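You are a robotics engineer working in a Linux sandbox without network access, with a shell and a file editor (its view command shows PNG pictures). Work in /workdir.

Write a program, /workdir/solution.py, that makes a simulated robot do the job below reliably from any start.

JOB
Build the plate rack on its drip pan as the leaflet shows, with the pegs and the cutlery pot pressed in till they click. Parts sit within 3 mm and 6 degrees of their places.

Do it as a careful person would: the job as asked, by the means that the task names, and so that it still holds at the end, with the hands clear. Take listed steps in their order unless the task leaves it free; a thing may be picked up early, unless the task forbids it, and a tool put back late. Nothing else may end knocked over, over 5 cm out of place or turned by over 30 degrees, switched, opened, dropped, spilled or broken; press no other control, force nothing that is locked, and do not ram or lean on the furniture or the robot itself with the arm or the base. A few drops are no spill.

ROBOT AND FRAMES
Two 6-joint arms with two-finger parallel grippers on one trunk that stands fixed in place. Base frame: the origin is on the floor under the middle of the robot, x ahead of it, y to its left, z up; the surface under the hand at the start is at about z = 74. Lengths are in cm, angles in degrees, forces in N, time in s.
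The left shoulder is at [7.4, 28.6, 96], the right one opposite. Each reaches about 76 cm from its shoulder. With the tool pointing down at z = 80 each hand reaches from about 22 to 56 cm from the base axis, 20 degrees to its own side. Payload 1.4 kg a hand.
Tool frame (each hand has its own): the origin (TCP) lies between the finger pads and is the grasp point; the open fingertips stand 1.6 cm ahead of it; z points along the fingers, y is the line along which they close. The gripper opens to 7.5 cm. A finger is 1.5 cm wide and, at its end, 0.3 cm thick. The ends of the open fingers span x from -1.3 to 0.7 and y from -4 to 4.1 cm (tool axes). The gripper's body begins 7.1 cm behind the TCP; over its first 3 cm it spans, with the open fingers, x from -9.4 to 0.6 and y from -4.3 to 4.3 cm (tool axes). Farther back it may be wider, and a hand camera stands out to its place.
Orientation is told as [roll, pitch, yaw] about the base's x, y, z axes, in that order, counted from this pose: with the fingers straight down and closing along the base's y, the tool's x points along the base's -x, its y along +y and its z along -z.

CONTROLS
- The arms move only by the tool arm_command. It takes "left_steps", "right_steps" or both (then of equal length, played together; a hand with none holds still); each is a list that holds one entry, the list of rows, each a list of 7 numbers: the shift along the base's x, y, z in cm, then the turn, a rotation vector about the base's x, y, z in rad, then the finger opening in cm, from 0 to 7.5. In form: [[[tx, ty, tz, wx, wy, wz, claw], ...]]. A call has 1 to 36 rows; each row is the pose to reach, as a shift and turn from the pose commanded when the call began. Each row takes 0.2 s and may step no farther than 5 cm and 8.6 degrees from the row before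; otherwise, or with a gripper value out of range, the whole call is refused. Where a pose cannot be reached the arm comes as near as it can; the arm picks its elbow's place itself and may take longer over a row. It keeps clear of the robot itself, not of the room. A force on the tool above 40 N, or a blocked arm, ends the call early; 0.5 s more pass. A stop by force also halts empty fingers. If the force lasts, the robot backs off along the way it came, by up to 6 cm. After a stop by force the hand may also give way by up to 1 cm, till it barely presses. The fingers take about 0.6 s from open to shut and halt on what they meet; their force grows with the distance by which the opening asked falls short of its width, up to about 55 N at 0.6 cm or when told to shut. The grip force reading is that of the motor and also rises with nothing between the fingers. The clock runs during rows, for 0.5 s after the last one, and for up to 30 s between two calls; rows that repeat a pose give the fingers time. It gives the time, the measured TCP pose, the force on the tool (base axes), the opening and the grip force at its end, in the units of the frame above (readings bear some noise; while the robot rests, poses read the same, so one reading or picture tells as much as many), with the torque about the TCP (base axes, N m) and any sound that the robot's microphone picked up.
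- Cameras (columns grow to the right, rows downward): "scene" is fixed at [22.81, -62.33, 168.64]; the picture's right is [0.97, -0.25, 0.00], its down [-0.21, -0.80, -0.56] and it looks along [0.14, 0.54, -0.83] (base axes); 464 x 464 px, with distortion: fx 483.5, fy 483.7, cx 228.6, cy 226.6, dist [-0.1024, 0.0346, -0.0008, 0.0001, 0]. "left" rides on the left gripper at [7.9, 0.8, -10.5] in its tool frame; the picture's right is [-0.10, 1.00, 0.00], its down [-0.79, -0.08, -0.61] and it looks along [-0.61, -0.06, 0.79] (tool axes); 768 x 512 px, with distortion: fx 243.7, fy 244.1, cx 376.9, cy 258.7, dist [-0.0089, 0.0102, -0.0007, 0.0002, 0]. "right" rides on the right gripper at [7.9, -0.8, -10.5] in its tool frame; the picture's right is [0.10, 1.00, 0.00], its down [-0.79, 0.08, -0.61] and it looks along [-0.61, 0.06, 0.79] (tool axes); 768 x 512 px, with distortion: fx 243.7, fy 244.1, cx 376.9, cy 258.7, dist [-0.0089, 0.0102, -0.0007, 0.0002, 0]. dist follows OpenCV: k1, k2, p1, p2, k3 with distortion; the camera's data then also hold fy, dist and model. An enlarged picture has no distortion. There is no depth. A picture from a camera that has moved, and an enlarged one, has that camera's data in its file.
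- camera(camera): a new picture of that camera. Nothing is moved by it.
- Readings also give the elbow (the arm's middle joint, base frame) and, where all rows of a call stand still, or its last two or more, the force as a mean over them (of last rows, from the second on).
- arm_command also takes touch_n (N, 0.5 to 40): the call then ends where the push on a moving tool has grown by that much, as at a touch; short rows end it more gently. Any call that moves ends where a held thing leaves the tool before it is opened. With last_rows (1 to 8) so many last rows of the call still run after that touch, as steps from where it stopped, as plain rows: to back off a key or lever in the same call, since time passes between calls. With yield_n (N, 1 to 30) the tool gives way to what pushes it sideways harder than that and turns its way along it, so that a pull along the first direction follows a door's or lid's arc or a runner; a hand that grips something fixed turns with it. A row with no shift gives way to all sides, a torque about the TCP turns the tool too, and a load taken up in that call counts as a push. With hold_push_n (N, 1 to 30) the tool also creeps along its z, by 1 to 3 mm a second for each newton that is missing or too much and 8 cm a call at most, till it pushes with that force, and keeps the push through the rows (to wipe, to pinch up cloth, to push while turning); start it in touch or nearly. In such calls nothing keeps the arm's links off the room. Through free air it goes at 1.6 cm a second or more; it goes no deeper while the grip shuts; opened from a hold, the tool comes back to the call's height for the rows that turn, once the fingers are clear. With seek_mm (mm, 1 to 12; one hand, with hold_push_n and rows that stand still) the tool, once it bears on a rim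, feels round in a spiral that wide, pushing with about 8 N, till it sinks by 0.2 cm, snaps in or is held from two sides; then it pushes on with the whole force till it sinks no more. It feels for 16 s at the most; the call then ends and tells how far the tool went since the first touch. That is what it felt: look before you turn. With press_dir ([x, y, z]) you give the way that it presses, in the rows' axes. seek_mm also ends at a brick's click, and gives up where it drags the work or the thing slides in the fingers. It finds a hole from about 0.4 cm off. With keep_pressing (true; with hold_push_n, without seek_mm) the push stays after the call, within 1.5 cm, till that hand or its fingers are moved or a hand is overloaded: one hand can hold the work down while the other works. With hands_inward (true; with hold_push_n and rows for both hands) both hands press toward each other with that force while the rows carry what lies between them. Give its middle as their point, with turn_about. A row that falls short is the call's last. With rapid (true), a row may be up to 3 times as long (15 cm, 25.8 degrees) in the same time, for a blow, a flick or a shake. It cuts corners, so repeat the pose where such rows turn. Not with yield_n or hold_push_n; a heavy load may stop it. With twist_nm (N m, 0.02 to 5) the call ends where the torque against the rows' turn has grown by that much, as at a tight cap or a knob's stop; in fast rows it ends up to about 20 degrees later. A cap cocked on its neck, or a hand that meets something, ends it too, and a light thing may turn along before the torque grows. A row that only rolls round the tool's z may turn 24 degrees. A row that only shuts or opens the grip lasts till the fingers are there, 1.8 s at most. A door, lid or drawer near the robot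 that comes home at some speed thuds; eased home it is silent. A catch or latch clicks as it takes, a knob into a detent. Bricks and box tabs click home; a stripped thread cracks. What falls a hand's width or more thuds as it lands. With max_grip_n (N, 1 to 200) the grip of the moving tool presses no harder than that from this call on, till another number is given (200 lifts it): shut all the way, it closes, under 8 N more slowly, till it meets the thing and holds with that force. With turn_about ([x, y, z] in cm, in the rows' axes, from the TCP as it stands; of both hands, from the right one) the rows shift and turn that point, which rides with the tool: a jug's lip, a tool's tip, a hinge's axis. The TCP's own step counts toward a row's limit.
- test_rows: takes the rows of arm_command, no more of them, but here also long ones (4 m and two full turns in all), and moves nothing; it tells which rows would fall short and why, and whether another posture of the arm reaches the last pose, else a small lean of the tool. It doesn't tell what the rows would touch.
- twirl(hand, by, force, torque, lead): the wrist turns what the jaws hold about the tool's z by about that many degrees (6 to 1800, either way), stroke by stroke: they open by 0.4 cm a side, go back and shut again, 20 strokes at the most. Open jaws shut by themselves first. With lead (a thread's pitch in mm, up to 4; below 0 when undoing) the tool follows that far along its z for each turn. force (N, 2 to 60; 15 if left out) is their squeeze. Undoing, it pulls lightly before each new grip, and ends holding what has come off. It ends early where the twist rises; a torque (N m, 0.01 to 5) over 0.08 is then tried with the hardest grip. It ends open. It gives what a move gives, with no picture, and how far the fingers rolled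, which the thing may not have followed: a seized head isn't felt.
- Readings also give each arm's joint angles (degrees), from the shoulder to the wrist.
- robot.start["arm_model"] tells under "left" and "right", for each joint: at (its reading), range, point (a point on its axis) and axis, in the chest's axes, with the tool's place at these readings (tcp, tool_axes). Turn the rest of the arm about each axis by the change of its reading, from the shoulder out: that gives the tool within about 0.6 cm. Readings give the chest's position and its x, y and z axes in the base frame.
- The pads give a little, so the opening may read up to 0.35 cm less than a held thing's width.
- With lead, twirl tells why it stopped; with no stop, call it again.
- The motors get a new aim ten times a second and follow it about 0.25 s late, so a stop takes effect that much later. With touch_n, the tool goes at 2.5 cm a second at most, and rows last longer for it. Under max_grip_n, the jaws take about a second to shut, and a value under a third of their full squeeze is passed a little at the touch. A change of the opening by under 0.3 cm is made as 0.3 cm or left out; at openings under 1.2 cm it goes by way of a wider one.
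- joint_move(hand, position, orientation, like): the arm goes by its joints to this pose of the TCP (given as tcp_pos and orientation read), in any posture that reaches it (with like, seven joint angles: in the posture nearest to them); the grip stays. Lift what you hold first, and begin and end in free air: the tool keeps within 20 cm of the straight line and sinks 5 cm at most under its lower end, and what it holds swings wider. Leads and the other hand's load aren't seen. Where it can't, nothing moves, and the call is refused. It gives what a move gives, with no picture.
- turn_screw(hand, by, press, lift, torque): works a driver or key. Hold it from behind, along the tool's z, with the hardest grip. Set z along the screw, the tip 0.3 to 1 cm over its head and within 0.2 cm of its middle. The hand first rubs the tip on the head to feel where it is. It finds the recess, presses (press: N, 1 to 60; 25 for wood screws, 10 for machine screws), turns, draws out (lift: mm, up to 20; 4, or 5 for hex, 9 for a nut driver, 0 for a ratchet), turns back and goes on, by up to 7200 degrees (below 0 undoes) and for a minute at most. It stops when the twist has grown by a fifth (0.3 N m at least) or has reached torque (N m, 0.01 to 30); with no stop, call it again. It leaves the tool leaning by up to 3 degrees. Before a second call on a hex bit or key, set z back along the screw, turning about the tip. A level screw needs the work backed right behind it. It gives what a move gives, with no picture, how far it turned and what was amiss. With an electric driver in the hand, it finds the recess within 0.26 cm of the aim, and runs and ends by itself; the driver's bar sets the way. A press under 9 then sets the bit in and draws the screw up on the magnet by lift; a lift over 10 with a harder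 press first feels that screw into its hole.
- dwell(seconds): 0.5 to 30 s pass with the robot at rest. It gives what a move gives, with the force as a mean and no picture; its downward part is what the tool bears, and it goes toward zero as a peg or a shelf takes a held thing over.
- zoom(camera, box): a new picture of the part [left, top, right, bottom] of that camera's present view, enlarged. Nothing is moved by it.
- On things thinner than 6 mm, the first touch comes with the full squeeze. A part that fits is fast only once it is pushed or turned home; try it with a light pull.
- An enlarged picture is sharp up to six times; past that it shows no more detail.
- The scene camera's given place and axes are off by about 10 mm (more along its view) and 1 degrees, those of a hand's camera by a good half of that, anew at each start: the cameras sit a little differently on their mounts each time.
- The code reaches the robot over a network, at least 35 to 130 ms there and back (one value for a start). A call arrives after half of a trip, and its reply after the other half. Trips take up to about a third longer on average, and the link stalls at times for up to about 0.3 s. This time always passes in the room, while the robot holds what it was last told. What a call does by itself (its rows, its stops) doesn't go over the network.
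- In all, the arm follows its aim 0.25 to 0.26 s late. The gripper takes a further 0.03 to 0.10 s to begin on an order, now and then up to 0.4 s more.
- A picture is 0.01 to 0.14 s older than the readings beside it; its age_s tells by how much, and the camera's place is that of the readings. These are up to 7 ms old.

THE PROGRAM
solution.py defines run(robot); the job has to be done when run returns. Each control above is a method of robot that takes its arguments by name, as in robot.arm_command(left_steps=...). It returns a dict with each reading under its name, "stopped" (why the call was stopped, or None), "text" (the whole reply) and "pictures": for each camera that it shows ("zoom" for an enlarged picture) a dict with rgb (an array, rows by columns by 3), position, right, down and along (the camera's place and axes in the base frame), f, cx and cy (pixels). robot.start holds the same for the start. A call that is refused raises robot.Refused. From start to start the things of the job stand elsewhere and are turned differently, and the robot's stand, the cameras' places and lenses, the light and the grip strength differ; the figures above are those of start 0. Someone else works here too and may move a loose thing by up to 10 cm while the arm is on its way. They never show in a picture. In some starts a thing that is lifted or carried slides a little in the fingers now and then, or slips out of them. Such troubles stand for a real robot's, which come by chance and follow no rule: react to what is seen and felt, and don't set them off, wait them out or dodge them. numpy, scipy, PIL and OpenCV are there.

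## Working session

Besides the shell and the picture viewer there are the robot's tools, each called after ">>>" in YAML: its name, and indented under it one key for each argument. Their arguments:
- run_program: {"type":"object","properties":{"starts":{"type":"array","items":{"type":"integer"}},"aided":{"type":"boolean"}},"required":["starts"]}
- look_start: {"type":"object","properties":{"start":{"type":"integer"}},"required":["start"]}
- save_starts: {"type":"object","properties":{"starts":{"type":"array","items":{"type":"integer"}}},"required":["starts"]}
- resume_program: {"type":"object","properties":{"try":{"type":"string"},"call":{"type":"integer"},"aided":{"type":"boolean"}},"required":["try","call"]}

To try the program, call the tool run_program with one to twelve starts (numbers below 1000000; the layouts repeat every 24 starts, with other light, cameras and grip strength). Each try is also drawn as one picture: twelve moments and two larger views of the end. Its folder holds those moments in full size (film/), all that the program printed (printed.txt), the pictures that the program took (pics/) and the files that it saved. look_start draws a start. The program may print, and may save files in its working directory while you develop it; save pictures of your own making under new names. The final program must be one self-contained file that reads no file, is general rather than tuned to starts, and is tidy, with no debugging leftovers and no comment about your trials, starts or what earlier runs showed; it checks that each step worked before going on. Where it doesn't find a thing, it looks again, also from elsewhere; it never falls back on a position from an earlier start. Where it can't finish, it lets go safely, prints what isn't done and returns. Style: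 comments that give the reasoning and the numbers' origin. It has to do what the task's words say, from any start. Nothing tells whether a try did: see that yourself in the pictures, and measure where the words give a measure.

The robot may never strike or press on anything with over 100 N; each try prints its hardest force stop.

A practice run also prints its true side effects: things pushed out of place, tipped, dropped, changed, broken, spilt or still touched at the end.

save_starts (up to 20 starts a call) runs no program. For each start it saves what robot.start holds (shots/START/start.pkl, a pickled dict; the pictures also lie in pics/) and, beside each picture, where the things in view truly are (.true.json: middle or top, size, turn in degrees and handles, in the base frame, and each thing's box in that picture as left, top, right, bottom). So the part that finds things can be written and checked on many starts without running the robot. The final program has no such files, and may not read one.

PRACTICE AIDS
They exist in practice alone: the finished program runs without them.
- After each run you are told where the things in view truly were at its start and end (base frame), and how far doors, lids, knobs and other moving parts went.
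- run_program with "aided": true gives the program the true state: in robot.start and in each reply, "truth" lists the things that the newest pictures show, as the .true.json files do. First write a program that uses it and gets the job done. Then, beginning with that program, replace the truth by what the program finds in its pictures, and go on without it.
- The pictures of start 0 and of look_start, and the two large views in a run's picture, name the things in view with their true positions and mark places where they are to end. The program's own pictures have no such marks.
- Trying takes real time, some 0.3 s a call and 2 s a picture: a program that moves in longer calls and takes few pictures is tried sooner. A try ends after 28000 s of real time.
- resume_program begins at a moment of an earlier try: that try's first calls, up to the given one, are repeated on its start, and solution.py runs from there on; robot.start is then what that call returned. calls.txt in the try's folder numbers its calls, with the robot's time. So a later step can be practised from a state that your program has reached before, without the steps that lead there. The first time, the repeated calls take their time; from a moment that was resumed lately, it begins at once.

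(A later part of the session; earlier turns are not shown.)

```bash
cd /workdir; cat src/k_rack.py
```

```text
# ---------------------------------------------------------------------------------------------
# Building the rack
# ---------------------------------------------------------------------------------------------

HOVER = 0.45                                  # cm over the mouth at which a part is lined up
CAUGHT = 0.6                                  # cm over its seat from which a pressed part may lift its rail
# Offsets (cm, along and across the view) for further tries at a hole; its chamfer catches 1.5 mm.
TRIES = [(0, 0), (0, 0), (0, 0.16), (0, -0.16), (0.16, 0), (-0.16, 0), (0, 0),
         (0.2, 0.2), (-0.2, -0.2), (0.2, -0.2), (-0.2, 0.2)]
ATTEMPTS = 7                                  # at one place, counting those that a moved or slipped part spoils
SEARCHES = 4                                  # of the whole table, for a thing that the job can't go on without
FLUSH = 0.15                                  # cm over its seat; a peg stands 0.35 to 0.5 high till it clicks
PEG_GIVES = 22                                # N of those asked for; a peg clicks at 13 to 22
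TOLERANCE = 0.3                               # cm, from the task
SEATED = 0.33                                 # cm that a seated bar may seem too high; on a lug it is 0.55


class Place:
    """Where a part belongs, as a pose in the pan's frame, and the places that it rests on. It meets
    the mouth of its pocket or hole at `mouth` cm over its seat, with the given points of its own."""

    def __init__(self, name, kind, local, bases=()):
        self.name, self.kind, self.local, self.bases, self.thing = name, kind, local, bases, None
        self.pressed = len(bases) == 1
        self.mouth, self.points = [(LUG_HEIGHT, [(-8, 0, 0), (8, 0, 0)]), (TENON, [(0, 0, -TENON)]),
                                   (PIN_HEIGHT, [(-PIN_HOLE_X, 0, 0), (PIN_HOLE_X, 0, 0)])][len(bases)]


def leaflet_places(pan, stand):
    """The leaflet's steps 2 to 8 in order. In a row the far pegs go first, so none is reached over."""
    feet = [Place(f"{side} foot", "foot", pose((x, 0, PAN_FLOOR), yawed(90)))
            for side, x in (("left", -PIN_HOLE_X), ("right", PIN_HOLE_X))]
    rails = [Place(f"{row} rail", kind, pose((0, y, PAN_FLOOR + FOOT[2])), feet)
             for row, kind, y in zip(("back", "middle", "front"), ("plain rail", "plain rail", "green rail"), PIN_X[::-1])]
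    pressed = []
    for rail, kind, holes in zip(rails + rails[2:], ("long peg", "long peg", "short peg", "pot"),
                                 (PEG_HOLE_X, PEG_HOLE_X, PEG_HOLE_X[:3], PEG_HOLE_X[3:])):
        row = [Place(f"{kind} in hole {PEG_HOLE_X.index(x) + 1} of the {rail.name}", kind,
                     rail.local @ pose((x, 0, RAIL[2])), [rail]) for x in holes]
        pressed += sorted(row, key=lambda place: -norm((pan @ place.local)[:3, 3] - stand))
    return feet + rails + pressed


class Job(Bench):
    def __init__(self, robot):
        super().__init__(robot)
        self.slots, self.places, self.doubtful = list(STAND_SLOTS), [], []
        self.trouble = None                      # the last failure, until it has been cleared up
        self.witness, self.caught = None, False  # for the part being fitted: the arm that watches, and whether it is well in
        self.pot.collar = pose((*RING_AT, RING_TOP))

    # -- Where things are and where they go

    def lost(self):
        return [thing for thing in self.kit if thing not in self.world.things and thing not in self.pan.riders]

    def stock(self, kind):
        """The parts of a kind that are to be had, as things or as slots of the stand, with their poses.
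        They come in lots by urgency: one that lies loose on the pan is in the way, so it should be the next."""
        loose = [(thing, thing.pose) for thing in self.world.things if thing.kind == kind and thing not in self.pan.riders]
        on_pan = [(thing, frame) for thing, frame in loose if (abs((inv(self.pan.frame) @ frame)[:2, 3]) < PAN_HALF).all()]
        standing = [(slot, self.stand.frame @ pose((*slot[1], COLLAR_TOP))) for slot in self.slots if slot[0] == kind]
        return [lot for lot in (on_pan, loose, standing) if lot]

    def take_stock(self):
        """Find the kit while the arms' errors are still unknown. An edge that is mistaken at the outset can hold the filter
        off the truth, so each fixture in turn is tried as the first, and what agrees best with the views is kept."""
        views, blank, outcomes = self.survey(), self.world.state(), []
        for fixtures in itertools.permutations(self.kit[:2]):
            for thing in fixtures:
                self.seek(thing, views)
            review(self.world, views)
            for thing in self.kit[2:]:
                self.seek(thing, views)
            outcomes.append((agreement(self.world, views), self.world.state()))
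            self.world.revert(blank)
        self.world.revert(max(outcomes, key=lambda outcome: outcome[0])[1])

    def gather(self, kind=None):
        """Search the table for the things whose places are unknown. What stays hidden is sought
        again, from elsewhere, if it is a fixture or if no other part of this kind is left."""
        for _ in range(SEARCHES):
            needed = [self.pan, self.stand] + [thing for thing in self.lost() if thing.kind == kind and not self.stock(kind)]
            if any(thing.searches < (SEARCHES if thing in needed else 1) for thing in self.lost()):
                views = self.survey()
                for thing in self.lost():
                    self.seek(thing, views)
        for fixture in set(self.lost()) & {self.pan, self.stand}:
            raise Failed(f"the {fixture.kind} cannot be found")

    def seek(self, thing, views):
        before, thing.searches = thing.frame, thing.searches + 1
        if thing in self.lost() and not self.still_in_collar(thing, views):
            if find(self.world, thing, views, self.solids(self.world.things)) and thing is self.pan:
                self.orient_pan(before)

    def still_in_collar(self, thing, views):
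        if thing.collar is None or self.stand in self.lost():
            return False
        before = self.world.state()
        self.world.spawn(thing, self.stand, thing.collar, spread(0.04, 1))
        fits = [(self.world.see(thing, view, firm=True), thing.last_fit) for view in replay(views)]
        support = [fit.support * seen for seen, fit in fits if fit]
        if len(support) < 3 or np.median(support) < CONVINCING:
            self.world.revert(before)
        return thing in self.world.things

    def orient_pan(self, before):
        """The pan looks the same both ways round. The green rail goes on the side of the arm that
        fetches the short pegs, or stays where it is, and what was built rides along."""
        ways = [self.pan.frame, self.pan.frame @ pose(rotation=yawed(180))]
        holes = [(x, PIN_X[0], 0) for x in PEG_HOLE_X[:3]]
        self.pan.frame = min(ways, key=lambda way: -way[:3, 0] @ before[:3, 0] if self.pan.riders
                             else norm(apply(way, holes) - self.arms[1].linkage.base).max())
        for rider in self.pan.riders:
            self.world.spawn(rider, self.pan, inv(before) @ rider.frame, spread((0.12, 0.12, 0.02), 0.4))

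    def stays_on_board(self, frame, roll):
        """Whether a pot that lies at this pose can roll so many cm either way and keep its weight over the board."""
        local = inv(self.stand.frame) @ frame
        weights = apply(local, POT_HEIGHT / 3 * UP) + np.outer((-roll, roll), np.cross(local[:3, 2], UP))
        return (abs(weights[:, :2]) < BOARD[:2] / 2 - 0.5).all()

    def secure_pot(self):
        """A pot that lies on the board rolls by about 1 cm while the pegs are drawn. From the edge
        it would drop off and run on, perhaps off the table, so it is first laid farther in."""
        pot, how = self.pot, HANDLING["pot"]
        self.gather()
        if pot.holder:
            return self.set_down(pot)
        if pot in self.lost() or pot.frame[2, 3] < ON_SOMETHING + POT_RADIUS or self.stays_on_board(pot.frame, 2.5):
            return
        room, axis = self.room(without=pot), np.linspace(POT_RADIUS - TENON, POT_HEIGHT - 1, 5)[:, None] * UP
        spots = [pose((x, y, 0)) @ pot.frame for x, y in shifts(12, 1)]
        spots = [spot for spot in spots if self.stays_on_board(spot, 4)
                 and room.distance(apply(spot, axis) + UP).min() > POT_RADIUS + 0.7]
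        for spot, arm in itertools.product(spots[:30], self.arms[::-1]):
            costs, spins = stances(arm, room, "pot", pot.frame, how.grasps)
            costs += stances(arm, room, "pot", spot, how.grasps)[0] + how.carrying
            if costs.min() < 2 * HAND_OVER:
                self.pick(arm, pot, (spins @ how.grasps)[costs.argmin()])
                pot.origin = spot
                self.set_down(pot)
                return self.confirm(arm, WIDE, pot)

    def goal(self, place, height=0.0):
        """The pose for a part at this height over its seat, going by the parts that it rests on."""
        asked = [base.thing.frame @ inv(base.local) @ place.local for base in place.bases] or [self.pan.frame @ place.local]
        frame = asked[0]
        if len(asked) == 2:
            left, right = (apply(frame, point) for frame, point in zip(asked, place.points))
            frame = pose((left + right) / 2, yawed(yaw_of(right - left)))
        return raised(aligned(frame, 2, UP), height)

    def offsets(self, place, thing):
        return apply(thing.pose, place.points) - apply(self.goal(place), place.points)

    def height(self, place, thing):
        return self.offsets(place, thing)[:, 2].max()

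    # -- Getting a part into a hand that can fit it

    def finishing(self, place, without=None):
        """For each arm, the cost of fitting a part with each grasp."""
        how, room = HANDLING[place.kind], self.room(without=without)
        return {arm: stances(arm, room, place.kind, self.goal(place), how.grasps, pressed=place.pressed)[0] + how.fitting
                for arm in self.arms}

    def best_of(self, place, lot, aside):
        """The arm, the part and the grasp that serve this place best, or None."""
        how, options = HANDLING[place.kind], []
        finish = self.finishing(place, lot[0][0] if len(lot) == 1 else None)
        for arm, (source, frame) in itertools.product(self.arms, lot):
            costs, spins = stances(arm, self.room(), place.kind, frame, how.grasps, 0.5 if aside else 1, aside=aside)
            options += [(costs[k] + how.carrying[k], finish[arm][k], arm, source, spins[k] @ how.grasps[k])
                        for k in np.flatnonzero(np.isfinite(costs))]
        # Plans with a hand-over take long to work out, so only the easiest grasps are followed up.
        options.sort(key=lambda option: option[0])
        best = min(options, key=lambda option: sum(option[:2]), default=(np.inf, np.inf))
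        rounds = (options[:8], False, 2 * HAND_OVER), (options[8:30], False, np.inf), (options[:8], True, np.inf)
        for batch, again, beyond in rounds:
            for cost, _, arm, source, grasp in batch:
                if sum(best[:2]) >= beyond:
                    rest = self.onward(arm, place.kind, grasp, finish, again)[0]
                    best = min(best, (cost, rest, arm, source, grasp), key=lambda option: sum(option[:2]))
        return best[2:] if np.isfinite(best[1]) else None

    def choose(self, place):
        for lot, aside in itertools.product(self.stock(place.kind), (0, 0.65, -0.65)):
            best = self.best_of(place, lot, aside)
            if best:
                arm, source, grasp = best
                return arm, source if isinstance(source, Thing) else self.single_out(source), grasp @ pose((0, aside, 0))
        loose = [thing for thing in self.world.things if thing.kind == place.kind and thing not in self.pan.riders]
        raise Missing(loose, f"no hand can bring a {place.kind} to its place")

    def single_out(self, slot):
        """A peg that is about to be taken becomes a thing of its own."""
        self.slots.remove(slot)
        self.stand.shape = stand_shape(self.slots)
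        peg = Thing(slot[0])
        peg.collar = pose((*slot[1], COLLAR_TOP))
        self.kit.append(peg)
        return self.world.spawn(peg, self.stand, peg.collar, spread(0.04, 1))

    def fetch(self, place):
        """A part for this place, held so that it can be fitted, and its frame turned to suit."""
        thing = next((thing for thing in self.world.things if thing.holder), None)
        if thing and thing.kind != place.kind:
            self.set_down(thing)
        if not thing or not thing.holder:
            arm, thing, grasp = self.choose(place)
            self.pick(arm, thing, grasp)
        how = HANDLING[place.kind]
        for _ in range(3):
            grasp = inv(thing.frame)
            (cost,), (spin,) = stances(thing.holder, self.room(), place.kind, self.goal(place), grasp[None], 0.5, place.pressed)
            cost, passed = cost if how.fits(grasp) else np.inf, np.inf
            if cost > 2 * HAND_OVER:
                passed, meeting, theirs = self.onward(thing.holder, place.kind, grasp, self.finishing(place), np.isinf(cost))
            if cost < passed:
                thing.frame = thing.frame @ inv(spin)
                return thing
            if np.isinf(passed):
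                break
            self.pass_over(thing, meeting, theirs)
        self.set_down(thing)
        raise Failed(f"the {place.kind} could not be brought to its place as it was held")

    # -- Fitting it

    def post_witness(self, place, thing):
        """The holder's camera can't tell how far off a pressed part is or how it leans toward it, so the other
        hand's camera watches from the side: from as low and as square to the first as gives a clear view."""
        arm, other, seat = thing.holder, self.other(thing.holder), self.goal(place)
        target, tools = seat[:3, 3] + 3 * UP, []
        for aside, lean, distance in itertools.product(range(-42, 43, 7), (12, 22, 32, 42, 50), (24, 29, 35)):
            tool = tool_pose((0, 0, 0), yaw_of(target - other.linkage.base) + aside, lean)
            tools.append(pose(target - apply(tool @ other.mount, distance * unit(np.array(AFAR_RAY)))) @ tool)
        tools, work = np.array(tools), seat @ inv(thing.frame)
        aim = arm.linkage.chain(pushing_aims(arm, work, FORCES[-2], seat[:3, 3]))[0]
        room = self.room(*[arm_solid(arm, tool, arm.width) for tool in (arm.tool, work, aim, backed(work, BACK))])
        cost = strain(other, tools) / 4 + 2 * tightness(room.clearance(other, tools, hand_balls(FULL_OPEN)) - 2)
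        points = apply(seat, [(x, y, z) for x, y in ((0.7, 0), (-0.7, 0), (0, 0.7), (0, -0.7)) for z in (0.1, 0.6, 1.5, 3, 5)])
        solids = self.world.solids((thing, arm, other)) + [(arm.shape, inv(work))]
        for k in np.flatnonzero(np.isfinite(cost)):
            eye = (tools[k] @ other.mount)[:3, 3]
            shown = 1 - np.any([solid.hides(apply(back, points), apply(back, eye)) for solid, back in solids], 0).mean()
            square = abs(np.cross(unit(target - eye), unit((target - arm.eye[:3, 3]) * [1, 1, 0]))[2])
            cost[k] += norm(target - eye) / 60 - 3 * shown ** 2 * square
        other.opening = FULL_OPEN
        return other if any(self.reaches(other, tools[k]) for k in np.argsort(cost)[:5] if np.isfinite(cost[k])) else None

    def look_at(self, place, thing):
        """Look at the part together with what it goes on. Once it is well in its hole, neither can have strayed."""
        if self.caught:
            self.look(thing.holder, framing(thing))
        else:
            self.confirm(thing.holder, framing(thing), thing, self.pan, *[base.thing for base in place.bases if place.pressed])
        if self.witness:
            self.look(self.witness, AFAR, [] if self.caught else [thing])
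        self.caught = self.caught or place.pressed and self.height(place, thing) < CAUGHT

    def line_up(self, place, thing, aside):
        """Bring the part over the mouth, by sight. Each step lands 0.6 mm off by chance, so the demand eases."""
        for within in (0.07, 0.1, 0.1, 0.12, 0.15, 0.2):
            self.look_at(place, thing)
            over = pose(aside) @ self.goal(place, place.mouth + HOVER)
            if norm((apply(thing.pose, place.points) - apply(over, place.points)) * [1, 1, 0.25]).max() < within:
                return
            thing.holder.steer(over @ inv(thing.frame))

    def lower(self, place, thing, aside):
        """Tells whether the part went in: a loose one to its seat, a pressed one past the mouth."""
        self.descend(thing, pose(aside) @ self.goal(place, place.mouth - 0.5), place.mouth + 0.5)
        self.look_at(place, thing)
        if place.pressed:
            return thing.holder.clicks > 0 or self.height(place, thing) < place.mouth - 0.1
        return abs(self.offsets(place, thing)[:, 2]).max() < SEATED

    def press(self, place, thing, aside):
        """Push harder and harder, keeping the part upright over its hole, and tell whether it clicked.
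        On the rim a hard push would twist it out of the fingers, so that waits till the tenon is in."""
        arm, flush = thing.holder, False

        def push(force, height):
            arm.push(pose(aside) @ self.goal(place, height) @ inv(thing.frame), force, thing.pose[:3, 3])

        try:
            for force in FORCES:
                if arm.clicks or flush or not self.caught and self.height(place, thing) > place.mouth - min(0.35, force / 70):
                    break
                push(force, self.height(place, thing))
                arm.unsettle(0.7, 2)
                if not arm.clicks:
                    self.world.loosen([thing], between_pads(thing, spread((0.05, 0.02, 0.05), (0.2, 1.5, 0.2))))
                    self.look_at(place, thing)
                    # A peg that creeps home between two calls clicks unheard.
                    flush = "peg" in place.kind and force > PEG_GIVES and self.height(place, thing) < FLUSH
        except Failed as trouble:
            print(f"{place.name}: {trouble}")
        push(0, 0 if arm.clicks or flush else self.height(place, thing))
        return arm.clicks > 0 or flush

    def back_off(self, place, thing):
        """The part stood on the rim. That tells how far from the camera it is, which pictures tell poorly."""
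        arm, offsets = thing.holder, self.offsets(place, thing)
        point, short = apply(thing.pose, place.points)[offsets[:, 2].argmax()], place.mouth - offsets[:, 2].max()
        self.world.loosen([thing], between_pads(thing, SLIDE / 16))
        if abs(short) < 0.6 and not self.witness:
            self.world.assume(thing, place.bases[0].thing if place.pressed else self.pan, point, [short], 0.08 ** 2, axes=[2])
        self.jostle()
        arm.steer(raised(arm.tool, place.mouth + HOVER - self.offsets(place, thing)[:, 2].min()))

    def jostle(self):
        """A touch may have moved the pan, the rack in its pockets, and each part within its play."""
        self.world.loosen([self.pan, *self.pan.riders], spread((0.04, 0.04, 0), (0, 0, 0.15)))
        if self.pan.riders:
            self.world.loosen(self.pan.riders, spread((0.06, 0.06, 0), (0, 0, 0.15)))
        for rider in self.pan.riders:
            self.world.loosen([rider], spread((0.025, 0.025, 0.01), 0.08))

    def fit(self, place, thing):
        arm, held = thing.holder, inv(thing.frame)
        inward = unit((arm.linkage.base - self.goal(place)[:3, 3]) * [1, 1, 0])
        above = [pose(back * inward) @ self.goal(place, up) @ held for up, back in ((7, 0), (7, 3), (6, 6), (4.5, 2))]
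        start = self.first_free(arm, above, 1.5)
        arm.tried.append(self.goal(place) @ held)
        self.travel(arm, self.goal(place, LIFT) @ held if start is None else start)
        self.confirm(arm, WIDE, thing, self.pan)
        if len(self.pan.riders) > 2:
            self.rule_out_lookalikes(self.pan)
        self.witness = self.post_witness(place, thing) if place.pressed else None
        if self.witness:
            self.look(self.witness, AFAR, [thing])
        self.travel(arm, self.goal(place, place.mouth + HOVER + 0.1) @ inv(thing.frame), 1.5)
        arm.clicks, self.caught = 0, False
        for along, across in TRIES:
            aside = yawed(yaw_of(thing.pose[:3, 3] - arm.eye[:3, 3])) @ [along, across, 0]
            if self.caught:  # it stays in its hole and is rocked a little
                done = self.press(place, thing, aside)
            else:
                self.line_up(place, thing, aside)
                done = self.lower(place, thing, aside) and (not place.pressed or self.press(place, thing, np.zeros(3)))
            if done:
                break
            if not self.caught:
                self.back_off(place, thing)
            if thing.kind in BARS and angle_between((held @ thing.frame)[:3, 0], (1, 0, 0)) > 8:
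                raise Failed(f"the {thing.kind} has turned in the fingers")
        else:
            if not self.caught:
                raise Failed(f"the {place.name} does not go in")
            self.doubtful.append(place)
        try:
            self.let_go(thing)
        finally:
            self.jostle()
            if place.pressed:
                self.fasten(place, thing)
        if not place.pressed:
            self.accept(place, thing, arm)

    def lies_within(self, place, thing, limit):
        miss = self.offsets(place, thing)
        return abs(miss[:, 2]).max() < limit and norm(miss).max() < limit + 0.15

    def overlook(self, arm, *watched):
        """Look at the rack from above, on this arm's side. Returns what showed."""
        toward = (self.pan.frame[:3, 3] - arm.linkage.base) * [1, 1, 0]
        self.park(self.other(arm))
        tool = self.first_free(arm, [tool_pose(self.pan.frame[:3, 3] - back * unit(toward) + up * UP, yaw_of(toward), lean)
                                     for up in (17, 24) for back, lean in ((5, 12), (10, 25), (0, 0), (15, 35))], 2.5)
        return self.look(arm, WIDE, watched) if tool is not None and self.reaches(arm, tool) else []

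    def accept(self, place, thing, arm):
        """A loose part that is seen to lie in its place rides with the pan from now on."""
        self.confirm(arm, WIDE, thing)
        self.rule_out_lookalikes(thing)
        for looker in (self.other(arm), arm):
            if not self.lies_within(place, thing, 0.22):  # one picture tells heights poorly
                self.world.loosen([thing], spread(0.15, 0.3))
                self.overlook(looker, thing)
        if not self.lies_within(place, thing, SEATED):
            raise Failed(f"the {place.name} is not seated")
        play = in_axes(thing.frame) @ spread((0.12, 0.1, 0.04), (0.3, 0.15, 0.6)) @ in_axes(thing.frame).T
        self.world.assume(thing, self.pan, thing.frame[:3, 3], gap(self.goal(place), thing.frame), play)
        self.pan.riders.append(thing)
        place.thing = thing

    def fasten(self, place, thing):
        """A part that has clicked in is one piece with its rail. It may lean a few degrees, so only its foot is looked for."""
        rail = place.bases[0]
        self.world.forget(thing)
        self.kit.remove(thing)
        rail.thing.shape = rail.thing.shape.bearing(thing.shape, *(inv(rail.local) @ place.local)[:3, 3], RAIL[2] + 2)
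        place.thing = thing

    # -- The whole

    def recover(self, trouble, put_back):
        """Get the hands clear, and give up on the places of the parts that have gone missing or left a hand.
        The pan and the rack have more likely shown badly than moved, so a survey has to tell."""
        lost, rack = {thing for thing in getattr(trouble, "things", ()) if not thing.holder}, [self.pan, *self.pan.riders]
        for arm in self.arms:
            load = self.held(arm)
            if load and HANDLING[load.kind].fills(arm.width):
                self.world.loosen([load], between_pads(load, 4 * SLIDE))
            elif load:
                lost.add(load)
        for thing in lost.difference(rack).intersection(self.world.things):
            self.lose(thing)
        for arm in sorted(self.arms, key=lambda arm: self.held(arm) is not None):
            arm.load = np.zeros(6)
            if not self.held(arm) and arm.opening < 1:
                arm.grip(min(FULL_OPEN, arm.width + 2))
            room, balls = self.surroundings(arm)
            if room.clearance(arm, arm.tool[None], balls)[0] < 2 or arm.tool[2, 3] < TABLE_Z + 18:
                arm.line(raised(arm.tool, LIFT) if self.held(arm) else backed(arm.tool, BACK))
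        for load in filter(None, map(self.held, self.arms)):
            if put_back or load.kind in BARS:
                self.set_down(load)
        if lost.intersection(rack, self.world.things):
            self.world.loosen(rack, NUDGE)
            self.survey()

    def insist(self, name, action, times):
        """Try an action up to so many times, clearing up after each failure. Tells whether it worked.
        A part that keeps failing is put back, to be looked at and taken anew. A bar is put back
        at once: its ends hardly show while it is held, so it may have slid by a hole unnoticed."""
        for count in range(times):
            try:
                if self.trouble:
                    self.recover(self.trouble, put_back=count % 3 == 0)
                    self.trouble = None
                action()
                return True
            except (Failed, self.arms[0].robot.Refused, ValueError) as error:  # the last from a fit that degenerates
                self.trouble = error
                print(f"{name}: {error}")
        return False

    def plan(self):
        self.take_stock()
        self.gather()
        self.places = leaflet_places(self.pan.frame, self.arms[1].linkage.base)

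    def fill(self, place):
        if not place.thing:
            self.gather(place.kind)
            self.fit(place, self.fetch(place))
        for arm in self.arms:
            arm.tried = []

    def build(self):
        """The whole job up to the last part; tells whether all of them are in."""
        if not self.insist("looking round", self.plan, 3):
            return False
        self.insist("securing the pot", self.secure_pot, 3)
        return all(self.insist(place.name, lambda: self.fill(place), ATTEMPTS) for place in self.places)

    def clear_off(self):
        """Set down what is still held and take the hands away."""
        for load in filter(None, map(self.held, self.arms)):
            self.set_down(load)
        for arm in self.arms:
            self.park(arm)

    def inspect(self):
        """From both sides: does each part show in its place, with the hands off?"""
        shown = set()
        for arm in self.arms:
            self.jostle()
            if self.overlook(arm, self.pan):
                shown.update(filter(self.sits, self.places))
            self.park(arm)
        self.doubtful = [place for place in self.places if place not in shown or place in self.doubtful]

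    def sits(self, place):
        """Whether the last picture shows the part's outline within the tolerance of its place."""
        if place.pressed:
            part, frame, play = Thing(place.kind, self.goal(place)), self.goal(place), spread(0.05, 2)
        else:
            part, frame, play = place.thing, self.pan.frame @ place.local, spread(0.08, 0.3)
        fit = self.view.fit(self.world.outline(self.view, part), frame, play)
        return fit is not None and fit.support > ENOUGH and norm(fit.step[:3]) < TOLERANCE


def run(robot):
    job = Job(robot)
    built = job.build()
    if not job.insist("clearing off", job.clear_off, 3):
        print("Not done: the hands could not be taken clear.")
    if not built:
        print("Not done:", ", ".join(place.name for place in job.places if not place.thing) or "the whole rack")
    elif not job.insist("the last look", job.inspect, 2) or job.doubtful:
        print("Fitted, but not seen to be home:", ", ".join(place.name for place in job.doubtful) or "the rack")
    else:
        print("The rack is built.")
```

```bash
cd /workdir; cat src/d_view.py src/e_world.py
```

```text
# ---------------------------------------------------------------------------------------------
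# Pictures, and fitting outlines to their edges
# ---------------------------------------------------------------------------------------------

EDGE_BINS = 8          # directions that edges are sorted into
EDGE_WORTH = 40        # the errors along an outline are alike, so it counts as this many points at most
SWELL = 0.04           # cm by which shading and blur may make a whole outline seem wider or narrower
LAB_UNIT = np.float32(128)  # colours are kept as whole numbers, since a survey holds twenty pictures
DICE = np.random.default_rng(0)


def camera_pose(picture):
    axes = np.column_stack([picture["right"], picture["down"], picture["along"]])
    return pose(picture["position"], Rotation.from_matrix(axes).as_matrix())


def edge_bins(normals):
    return np.round(np.arctan2(normals[:, 1], normals[:, 0]) * EDGE_BINS / math.pi).astype(int) % EDGE_BINS


class Fit:
    """How a part lies in a picture: the step from where it was expected, that step's covariance and
    chi-square, how well each outline point met an edge (0 to 1), and which of the points are marks."""

    def __init__(self, step, cov, surprise, met, marked):
        self.step, self.cov, self.surprise, self.met, self.marked = step, cov, surprise, met, marked
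        self.support, self.score = met.mean(), met @ (1 + marked)
        self.marks = met[marked].mean() if marked.sum() > 8 else self.support


class View:
    """An enlarged (hence undistorted) picture and the pose `eye` of the camera that took it."""

    def __init__(self, picture, eye):
        self.rgb, self.eye = np.ascontiguousarray(picture["rgb"], np.uint8), eye
        self.f, self.centre = float(picture["f"]), np.array([picture["cx"], picture["cy"]], float) - 0.33
        self.size = np.array(self.rgb.shape[1::-1])
        # Hue counts more than lightness, because shadows draw edges in lightness alone.
        lab = cv2.cvtColor(self.rgb.astype(np.float32) / 255, cv2.COLOR_RGB2Lab) * np.float32([1, 1.5, 1.5])
        lab = cv2.GaussianBlur(lab, (0, 0), 0.9)
        self.lab = np.int16(LAB_UNIT * lab)
        grain = max(0.1, float(np.median(norm(lab[::4, 2::4] - lab[::4, :-2:4]))) / 2)
        self.faint = 2.5 * grain + 0.3  # the contrast at which an edge counts half
        self.covered = np.zeros(self.rgb.shape[:2], np.uint8)
        self.arm = self.q = None  # which arm took it, and at what joint readings

    def pixels(self, local):
        """Where points given in the camera's frame show."""
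        return self.centre + self.f * local[..., :2] / np.maximum(local[..., 2:], 0.1)

    def project(self, points):
        return self.pixels(apply(inv(self.eye), points))

    def on_level(self, pixels, z):
        """The points at height z that show at these pixels."""
        flat = (np.asarray(pixels, float) - self.centre) / self.f
        ray = np.concatenate([flat, np.ones_like(flat[..., :1])], -1) @ self.eye[:3, :3].T
        return self.eye[:3, 3] + ray * ((z - self.eye[2, 3]) / np.minimum(ray[..., 2:], -1e-3))

    def cover_gripper(self, mount, opening, margin):
        """Mask the fingers and the palm; mount is the camera's pose in the tool's frame."""
        finger = np.r_[FINGER, [(0.6, 2.7, -6.3), (0.6, 0, -6.3), (-7, 0, -4.3)]] + [0, opening / 2, 0]
        palm = [(0.8, y, z) for y in (-5, 5) for z in (-5.3, -9)]
        self.covered[:] = 0
        for part in (finger, finger * [1, -1, 1], palm):
            corners = apply(inv(mount), part)
            corners = np.concatenate([corners + [dx, dy, 0] for dx in (-margin, margin) for dy in (-margin, margin)])
            cv2.fillConvexPoly(self.covered, cv2.convexHull(self.pixels(corners).astype(np.int32)), 1)

    def shows(self, pixels, margin=3):
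        inside = ((pixels >= margin) & (pixels < self.size - 1 - margin)).all(-1)
        at = np.where(inside[..., None], pixels, 0).astype(int)
        return inside & (self.covered[at[..., 1], at[..., 0]] == 0)

    def sample(self, pixels, image):
        flat = pixels.reshape(len(pixels), -1, 2).astype(np.float32)
        values = cv2.remap(image, flat, None, cv2.INTER_LINEAR, borderMode=cv2.BORDER_REPLICATE)
        return values.reshape(pixels.shape[:-1] + values.shape[2:])

    def lay_out(self, rows, frame):
        """For outline rows of a part at this pose: their pixels, outward normals, pixels per cm,
        and the pixels' shift with a step of the part."""
        seen = inv(self.eye) @ frame
        local = apply(seen, rows[:, :3])
        at, depth = self.pixels(local), np.maximum(local[:, 2:], 0.1)
        normal = unit(self.pixels(local + 0.01 * rows[:, 3:6] @ seen[:3, :3].T) - at)[:, ::-1] * [1, -1]
        outward = self.pixels(local + 0.01 * rows[:, 6:9] @ seen[:3, :3].T) - at
        normal *= np.where((normal * outward).sum(1) < 0, -1, 1)[:, None]
        shift = (self.eye[:3, :2].T - (local[:, :2] / depth)[..., None] * self.eye[:3, 2]) * (self.f / depth)[..., None]
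        lever = rows[:, :3] @ frame[:3, :3].T
        return at, normal, self.f / depth[:, 0], np.concatenate([shift, np.cross(lever[:, None], shift)], -1)

    def edges(self):
        """At half size, for each direction: how good an edge (0 to 255) there is."""
        small = cv2.resize(self.lab, None, fx=0.5, fy=0.5, interpolation=cv2.INTER_AREA) / LAB_UNIT
        gx, gy = cv2.Sobel(small, -1, 1, 0, scale=1 / 12), cv2.Sobel(small, -1, 0, 1, scale=1 / 12)
        xx, xy, yy = (gx * gx).sum(2), (gx * gy).sum(2), (gy * gy).sum(2)
        angles = np.arange(EDGE_BINS) * math.pi / EDGE_BINS
        across = np.sqrt(np.abs([c * c * xx + 2 * c * s * xy + s * s * yy
                                 for c, s in zip(np.cos(angles).tolist(), np.sin(angles).tolist())]))
        contrast = np.maximum(0, across - 1.5 * np.roll(across, EDGE_BINS // 2, 0))
        return np.uint8(255 * contrast / (contrast + self.faint) * (self.covered[::2, ::2] == 0))

    @functools.lru_cache(12)
    def edge_maps(self, reach):
        """Likewise, the best edge within `reach` pixels."""
        disc = cv2.getStructuringElement(cv2.MORPH_ELLIPSE, (2 * (reach // 3) + 1,) * 2)
        return np.array([cv2.GaussianBlur(cv2.dilate(layer, disc), (0, 0), reach / 5) for layer in self.edges])

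    def search(self, rows, frame, prior):
        """The step, drawn from the prior covariance, that lays the outline best on the edges.
        Many are tried on blurred edges, then the best are varied on ever sharper ones."""
        rows = rows[::len(rows) // 160 + 1]
        at, normal, _, shift = self.lay_out(rows, frame)
        stiffness, root = np.einsum("nij,nik->jk", shift, shift) / len(rows), np.linalg.cholesky(prior)
        widths = np.sqrt(np.abs(np.linalg.eigvalsh(root.T @ stiffness @ root)))
        if widths.max() < 1.5:
            return np.zeros(6)
        bins = edge_bins(normal)
        reach = next((r for r in (2, 4, 8) if np.maximum(1, 3 * widths / r).prod() < 3000), 16)
        count = int(min(6000, 100 + 2 * np.maximum(1, 3 * widths / reach).prod()))
        steps, weights = 1.3 * DICE.standard_normal((count, 6)) @ root.T, 1 + rows[:, 10]
        steps[0] = 0
        while True:
            maps = self.edge_maps(reach)
            x, y = ((at[:, k] + steps @ shift[:, k].T + 0.5).clip(0, self.size[k] - 1).astype(int) // 2 for k in (0, 1))
            score = maps[bins, y, x] @ weights / (255 * weights.sum())
            score -= 0.002 * (np.linalg.solve(root, steps.T) ** 2).sum(0)
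            best = steps[np.argsort(-score)[:30]]
            if reach == 1:
                return best[0]
            reach //= 2
            near = np.linalg.cholesky(np.linalg.inv(np.linalg.inv(prior) + stiffness / (0.7 * reach) ** 2))
            steps = np.r_[best, np.repeat(best, 30, 0) + DICE.standard_normal((900, 6)) @ near.T]

    def edges_near(self, at, normal, shade, reach):
        """The offsets along the normals and the strengths (0 to 1) of the three best edges near each point."""
        offsets = np.arange(-reach - 2, reach + 3)
        across = at[:, None] + offsets[:, None] * normal[:, None]
        aside = np.array([-1.2, 0, 1.2])[:, None] * (normal[:, ::-1] * [1, -1])[:, None]
        profile = self.sample(across[:, :, None] + aside[:, None], self.lab).mean(2) / LAB_UNIT
        slope = (profile[:, 2:] - profile[:, :-2]) / 2
        contrast = np.where(shade[:, None] == 0, norm(slope), np.maximum(1e-3, slope[..., 0] * shade[:, None]))
        before, middle, after = contrast[:, :-2], contrast[:, 1:-1], contrast[:, 2:]
        peak = middle / (middle + self.faint) * ((middle > before) & (middle >= after) & self.shows(across[:, 2:-2]))
        exact = offsets[2:-2] + 0.5 * (after - before) / np.maximum(2 * middle - before - after, 1e-6)
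        best = np.argsort(-peak, axis=1)[:, :3]
        peak = np.take_along_axis(peak, best, 1)
        return np.take_along_axis(exact, best, 1) * (peak > 0), peak * (peak > 0.3)

    def fit(self, outline, frame, prior, vague=np.zeros((0, 6))):
        """Fit a part that is expected at `frame`; outline(frame) gives its visible rows. The outline's swell
        and the `vague` steps are further unknowns, so that small faults of the outline don't pass for moves."""
        rows = outline(frame)
        if len(rows) < 15:
            return None
        extra, doubt = np.zeros(1 + len(vague)), np.linalg.inv(block_diag(prior, SWELL ** 2, np.eye(len(vague))))
        step = np.r_[self.search(rows, frame, prior), extra]
        for reach in (6, 3):
            start = np.r_[step[:6], extra]
            rows = outline(nudged(frame, step[:6]))
            if len(rows) < 15:
                return None
            at, normal, scale, shift = self.lay_out(rows, nudged(frame, step[:6]))
            slope = np.einsum("ni,nij->nj", normal, shift)
            slope = np.c_[slope, scale, slope @ vague.T]
            noise = np.hypot(0.5, 0.02 * scale)  # half a pixel, and 0.2 mm for the shapes' bevels
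            offsets, strengths = self.edges_near(at, normal, rows[:, 9], round(reach * np.median(noise)) + 1)
            for blur in np.geomspace(reach / 2, 1, 5):
                miss = (offsets - (slope @ (step - start))[:, None]) / (blur * noise[:, None])
                weight = strengths ** 2 * np.exp(-0.5 * miss ** 2)
                weight *= min(1.0, EDGE_WORTH / len(rows)) / (weight.sum(1, keepdims=True) + 0.05)
                scaled = slope / (blur * noise[:, None])
                cov = np.linalg.inv(doubt + scaled.T @ (scaled * weight.sum(1)[:, None]))
                step = step + cov @ (scaled.T @ (weight * miss).sum(1) - doubt @ step)
        met = (strengths * np.exp(-0.5 * (miss / 1.5) ** 2)).max(1)
        return Fit(step[:6], cov[:6, :6], step[:6] @ doubt[:6, :6] @ step[:6], met, rows[:, 10] > 0)


# ---------------------------------------------------------------------------------------------
# What is known: one Kalman filter over both arms' errors and the poses of all things
# ---------------------------------------------------------------------------------------------

FIT_FLOOR = spread(0.02, 0.06)   # what no single fit can be surer than, the shapes being approximate
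PILE_FLOOR = spread(0.07, 0.25)  # likewise for parts that lie on each other with play and are fitted as one
GATE = 30                        # chi-square of six numbers that chance passes once in 25,000 times
ENOUGH = 0.33                    # share of an outline that meets edges; wrong places give about 0.2
PLAIN = 0.5                      # a share that is believed even where the thing wasn't expected
CLEAR = 0.7                      # a share that no other place will better


class Thing:
    """A part or a fixture. `frame` is in the base frame, or in the tool's while an arm holds it."""

    def __init__(self, kind, frame=None):
        self.kind, self.shape, self.frame = kind, SHAPES[kind], frame
        self.holder, self.slot, self.last_fit, self.riders = None, None, None, []
        self.origin = self.collar = None  # the pose that it was taken from; a peg's pose in the stand's frame
        self.searches = 0                 # how often the table was searched for it since it went missing
        self.given_up = []                # where it was thought to be, but could not be seen or taken

    def amend(self, step):
        self.frame = nudged(self.frame, step)

    @property
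    def pose(self):
        return self.holder.tool @ self.frame if self.holder else self.frame

    def vague(self, eye):
        """Steps that one picture can't tell. Only a peg's width would show how far off it is and how it
        leans toward the eye, and a fault of 0.3 mm in that width would make 5 mm or 5 degrees."""
        sight = unit(self.pose[:3, 3] - eye)
        steps = block_diag(1.5 * sight, 0.2 * unit(np.cross(sight, self.pose[:3, 2])))
        return steps if "peg" in self.kind else steps[:0]

    def quality(self, fit):
        """How well a fit bears the thing out. The marks of round parts are too faint to ask for."""
        return fit.support if "peg" in self.kind or self.kind == "pot" else min(fit.support, fit.marks)


class World:
    def __init__(self):
        self.cov, self.members = np.zeros((0, 0)), []

    @property
    def things(self):
        return [member for member in self.members if isinstance(member, Thing)]

    def enter(self, member, cov):
        member.slot = np.arange(len(self.cov), len(self.cov) + len(cov))
        self.cov = block_diag(self.cov, cov)
        self.members.append(member)
        return member

    def forget(self, thing):
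        self.members.remove(thing)
        self.cov = np.delete(np.delete(self.cov, thing.slot, 0), thing.slot, 1)
        for member in self.members:
            member.slot = member.slot - 6 * (member.slot > thing.slot[0])
        thing.frame, thing.holder = thing.pose, None

    def state(self):
        return self.cov.copy(), [(member, dict(vars(member))) for member in self.members]

    def revert(self, state):
        self.cov, self.members = state[0].copy(), [member for member, _ in state[1]]
        for member, values in state[1]:
            vars(member).update(values)

    def wide(self, slot, matrix):
        """A matrix that acts on one member's numbers, widened to act on all."""
        out = np.zeros((len(matrix), len(self.cov)))
        out[:, slot] = matrix
        return out

    def remap(self, slot, matrix, added=0):
        """The errors in `slot` become matrix @ (all errors), plus new ones of covariance `added`."""
        rows = matrix @ self.cov
        self.cov[slot], self.cov[:, slot] = rows, rows.T
        self.cov[np.ix_(slot, slot)] = rows @ matrix.T + added

    def loosen(self, things, cov):
        """The things may have moved together; cov is in the axes of the first and about its origin."""
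        first = things[0].frame
        lever = sum(self.wide(thing.slot, (carried(thing.frame[:3, 3] - first[:3, 3]) @ in_axes(first)).T)
                    for thing in things)
        self.cov += lever.T @ cov @ lever

    def learn(self, matrix, prior, step, cov):
        """Take in that matrix @ errors, of covariance `prior` so far, is `step` with covariance `cov`."""
        gain = np.linalg.solve(prior, matrix @ self.cov).T
        self.cov -= gain @ (prior - cov) @ gain.T
        self.cov = (self.cov + self.cov.T) / 2
        change = gain @ step
        for member in self.members:
            member.amend(change[member.slot])

    def slopes(self, thing, point):
        """How the errors make a thing step at this point, in the base's axes."""
        own, arm = carried(point - thing.pose[:3, 3]), thing.holder
        if not arm:
            return self.wide(thing.slot, own)
        return (self.wide(thing.slot, own @ in_axes(arm.tool))
                + self.wide(arm.slot, carried(point - arm.tool[:3, 3]) @ arm.tool_slopes()))

    def assume(self, thing, base, point, step, cov, axes=slice(6)):
        """Take in that the thing lies a step farther from its base than thought, give or take cov."""
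        matrix = (self.slopes(thing, point) - self.slopes(base, point))[axes]
        self.learn(matrix, matrix @ self.cov @ matrix.T + cov, step, 0)

    def spawn(self, thing, base, local, cov):
        """Enter a thing that sits at `local` in the frame of a base, give or take cov."""
        thing.frame = base.frame @ local
        self.enter(thing, cov)
        self.remap(thing.slot, self.wide(base.slot, carried(thing.frame[:3, 3] - base.frame[:3, 3])), cov)
        return thing

    def hand_over(self, thing, arm):
        """From now on the thing rides with this arm's tool, or with none."""
        hand, at = arm or thing.holder, thing.pose
        ride = self.wide(hand.slot, carried(at[:3, 3] - hand.tool[:3, 3]) @ hand.tool_slopes())
        own = self.wide(thing.slot, np.eye(6))
        self.remap(thing.slot, in_axes(hand.tool).T @ (own - ride) if arm else in_axes(hand.tool) @ own + ride)
        thing.holder, thing.frame = arm, inv(hand.tool) @ at if arm else at

    def solids(self, without):
        """All that may be in the way of a look, each with the pose of the base frame in its own."""
        return [(CHEST, pose())] + [(member.shape, inv(member.pose)) for member in self.members if member not in without]

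    def outline(self, view, thing, riders=()):
        """A function from a pose of the thing to those of its rows, and of its riders', that nothing known hides."""
        eye, group = view.eye[:3, 3], [(member.shape, inv(thing.pose) @ member.pose) for member in (thing, *riders)]
        others = self.solids((thing, view.arm, *riders))

        def visible(frame):
            rows = np.vstack([moved_rows(local, shape.outline(apply(inv(frame @ local), eye))) for shape, local in group])
            ahead = apply(inv(view.eye) @ frame, rows[:, :3])
            rows = rows[view.shows(view.pixels(ahead)) & (ahead[:, 2] > 3) & (norm(ahead) < 65)]
            for solid, back in [(shape, inv(frame @ local)) for shape, local in group] + others:
                rows = rows[~solid.hides(apply(back @ frame, rows[:, :3]), apply(back, eye))]
            return rows
        return visible

    def apparent(self, thing, arm, at):
        """How the errors make a thing at this pose seem to step in the arm's camera."""
        matrix = -self.wide(arm.slot, carried(at[:3, 3] - arm.eye[:3, 3]) @ arm.mount_slopes())
        ride = self.wide(arm.slot, carried(at[:3, 3] - arm.tool[:3, 3]) @ arm.tool_slopes())
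        return matrix + self.slopes(thing, at[:3, 3]) - ride if thing else matrix

    def see_fingers(self, view):
        """The fingers tell how the camera sits on its mount."""
        arm = view.arm
        rows, matrix = finger_outline(arm.width), self.apparent(None, arm, arm.tool)
        prior = matrix @ self.cov @ matrix.T + spread(0.05, 0.5)
        fit = view.fit(lambda frame: rows, arm.tool, prior)
        if fit.support > 0.6:
            self.learn(matrix, prior, fit.step, fit.cov)
        return fit.support > 0.6

    def see(self, thing, view, astray=None, riders=(), firm=False):
        """Fit a thing, with any riders as one, in the view and learn from it. `astray` is the covariance, in
        the thing's axes, of a move that it may have made unseen; that is only believed if it fits clearly
        better. A thing that shows plainly a little way off is taken to have crept there, unless it is `firm`."""
        view.eye, at = view.arm.eye, thing.pose
        matrix, outline = self.apparent(thing, view.arm, at), self.outline(view, thing, riders)
        prior = matrix @ self.cov @ matrix.T + (PILE_FLOOR if riders else FIT_FLOOR)
        vague = thing.vague(view.eye[:3, 3])
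        fit = view.fit(outline, at, prior, vague)
        if fit and astray is not None and thing.quality(fit) < CLEAR:
            wider = prior + in_axes(at) @ astray @ in_axes(at).T
            other = view.fit(outline, at, wider, vague)
            if (other and other.score > 1.15 * fit.score and other.support > fit.support
                    and thing.quality(other) > (PLAIN if norm(other.step[:3]) > 1 else ENOUGH)):
                self.loosen([thing, *riders], astray)
                fit, prior = other, wider
        thing.last_fit = fit
        if not fit or thing.quality(fit) < ENOUGH:
            return False
        if fit.surprise > GATE:
            if firm or thing.quality(fit) < PLAIN:
                return False
            crept = np.outer(fit.step, fit.step)
            self.loosen([thing, *riders], in_axes(at).T @ crept @ in_axes(at))
            prior = prior + crept
        # A long step is taken along slopes that only hold for short ones, so less is learnt from it.
        bent = spread(0.04 * norm(fit.step[:3]), 0.04 * math.degrees(norm(fit.step[3:])))
        self.learn(matrix, prior + bent, fit.step, fit.cov + 2 * bent)
        return True

    def swap_if_better(self, thing, view, lookalikes):
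        """Put a thing that was just seen at one of the poses that look much the same (given in its own
        frame), if its marks show clearly better there. Tells whether they do."""
        outline, loose = self.outline(view, thing, thing.riders), spread(0.25, 1)
        fits = [(view.fit(outline, frame, loose), frame) for frame in thing.frame @ np.array([pose(), *lookalikes])]
        now = fits[0][0]
        better = [(fit, frame) for fit, frame in fits
                  if now and fit and fit.marks > now.marks + 0.08
                  and fit.support > now.support - 0.03 and fit.score > 0.9 * now.score]
        if better:
            fit, frame = max(better, key=lambda pair: pair[0].marks)
            move = nudged(frame, fit.step) @ inv(thing.frame)
            for member in (thing, *thing.riders):
                self.remap(member.slot, self.slopes(member, (move @ member.frame)[:3, 3]))
                member.frame = move @ member.frame
            self.loosen([thing, *thing.riders], loose)
        return bool(better)
```

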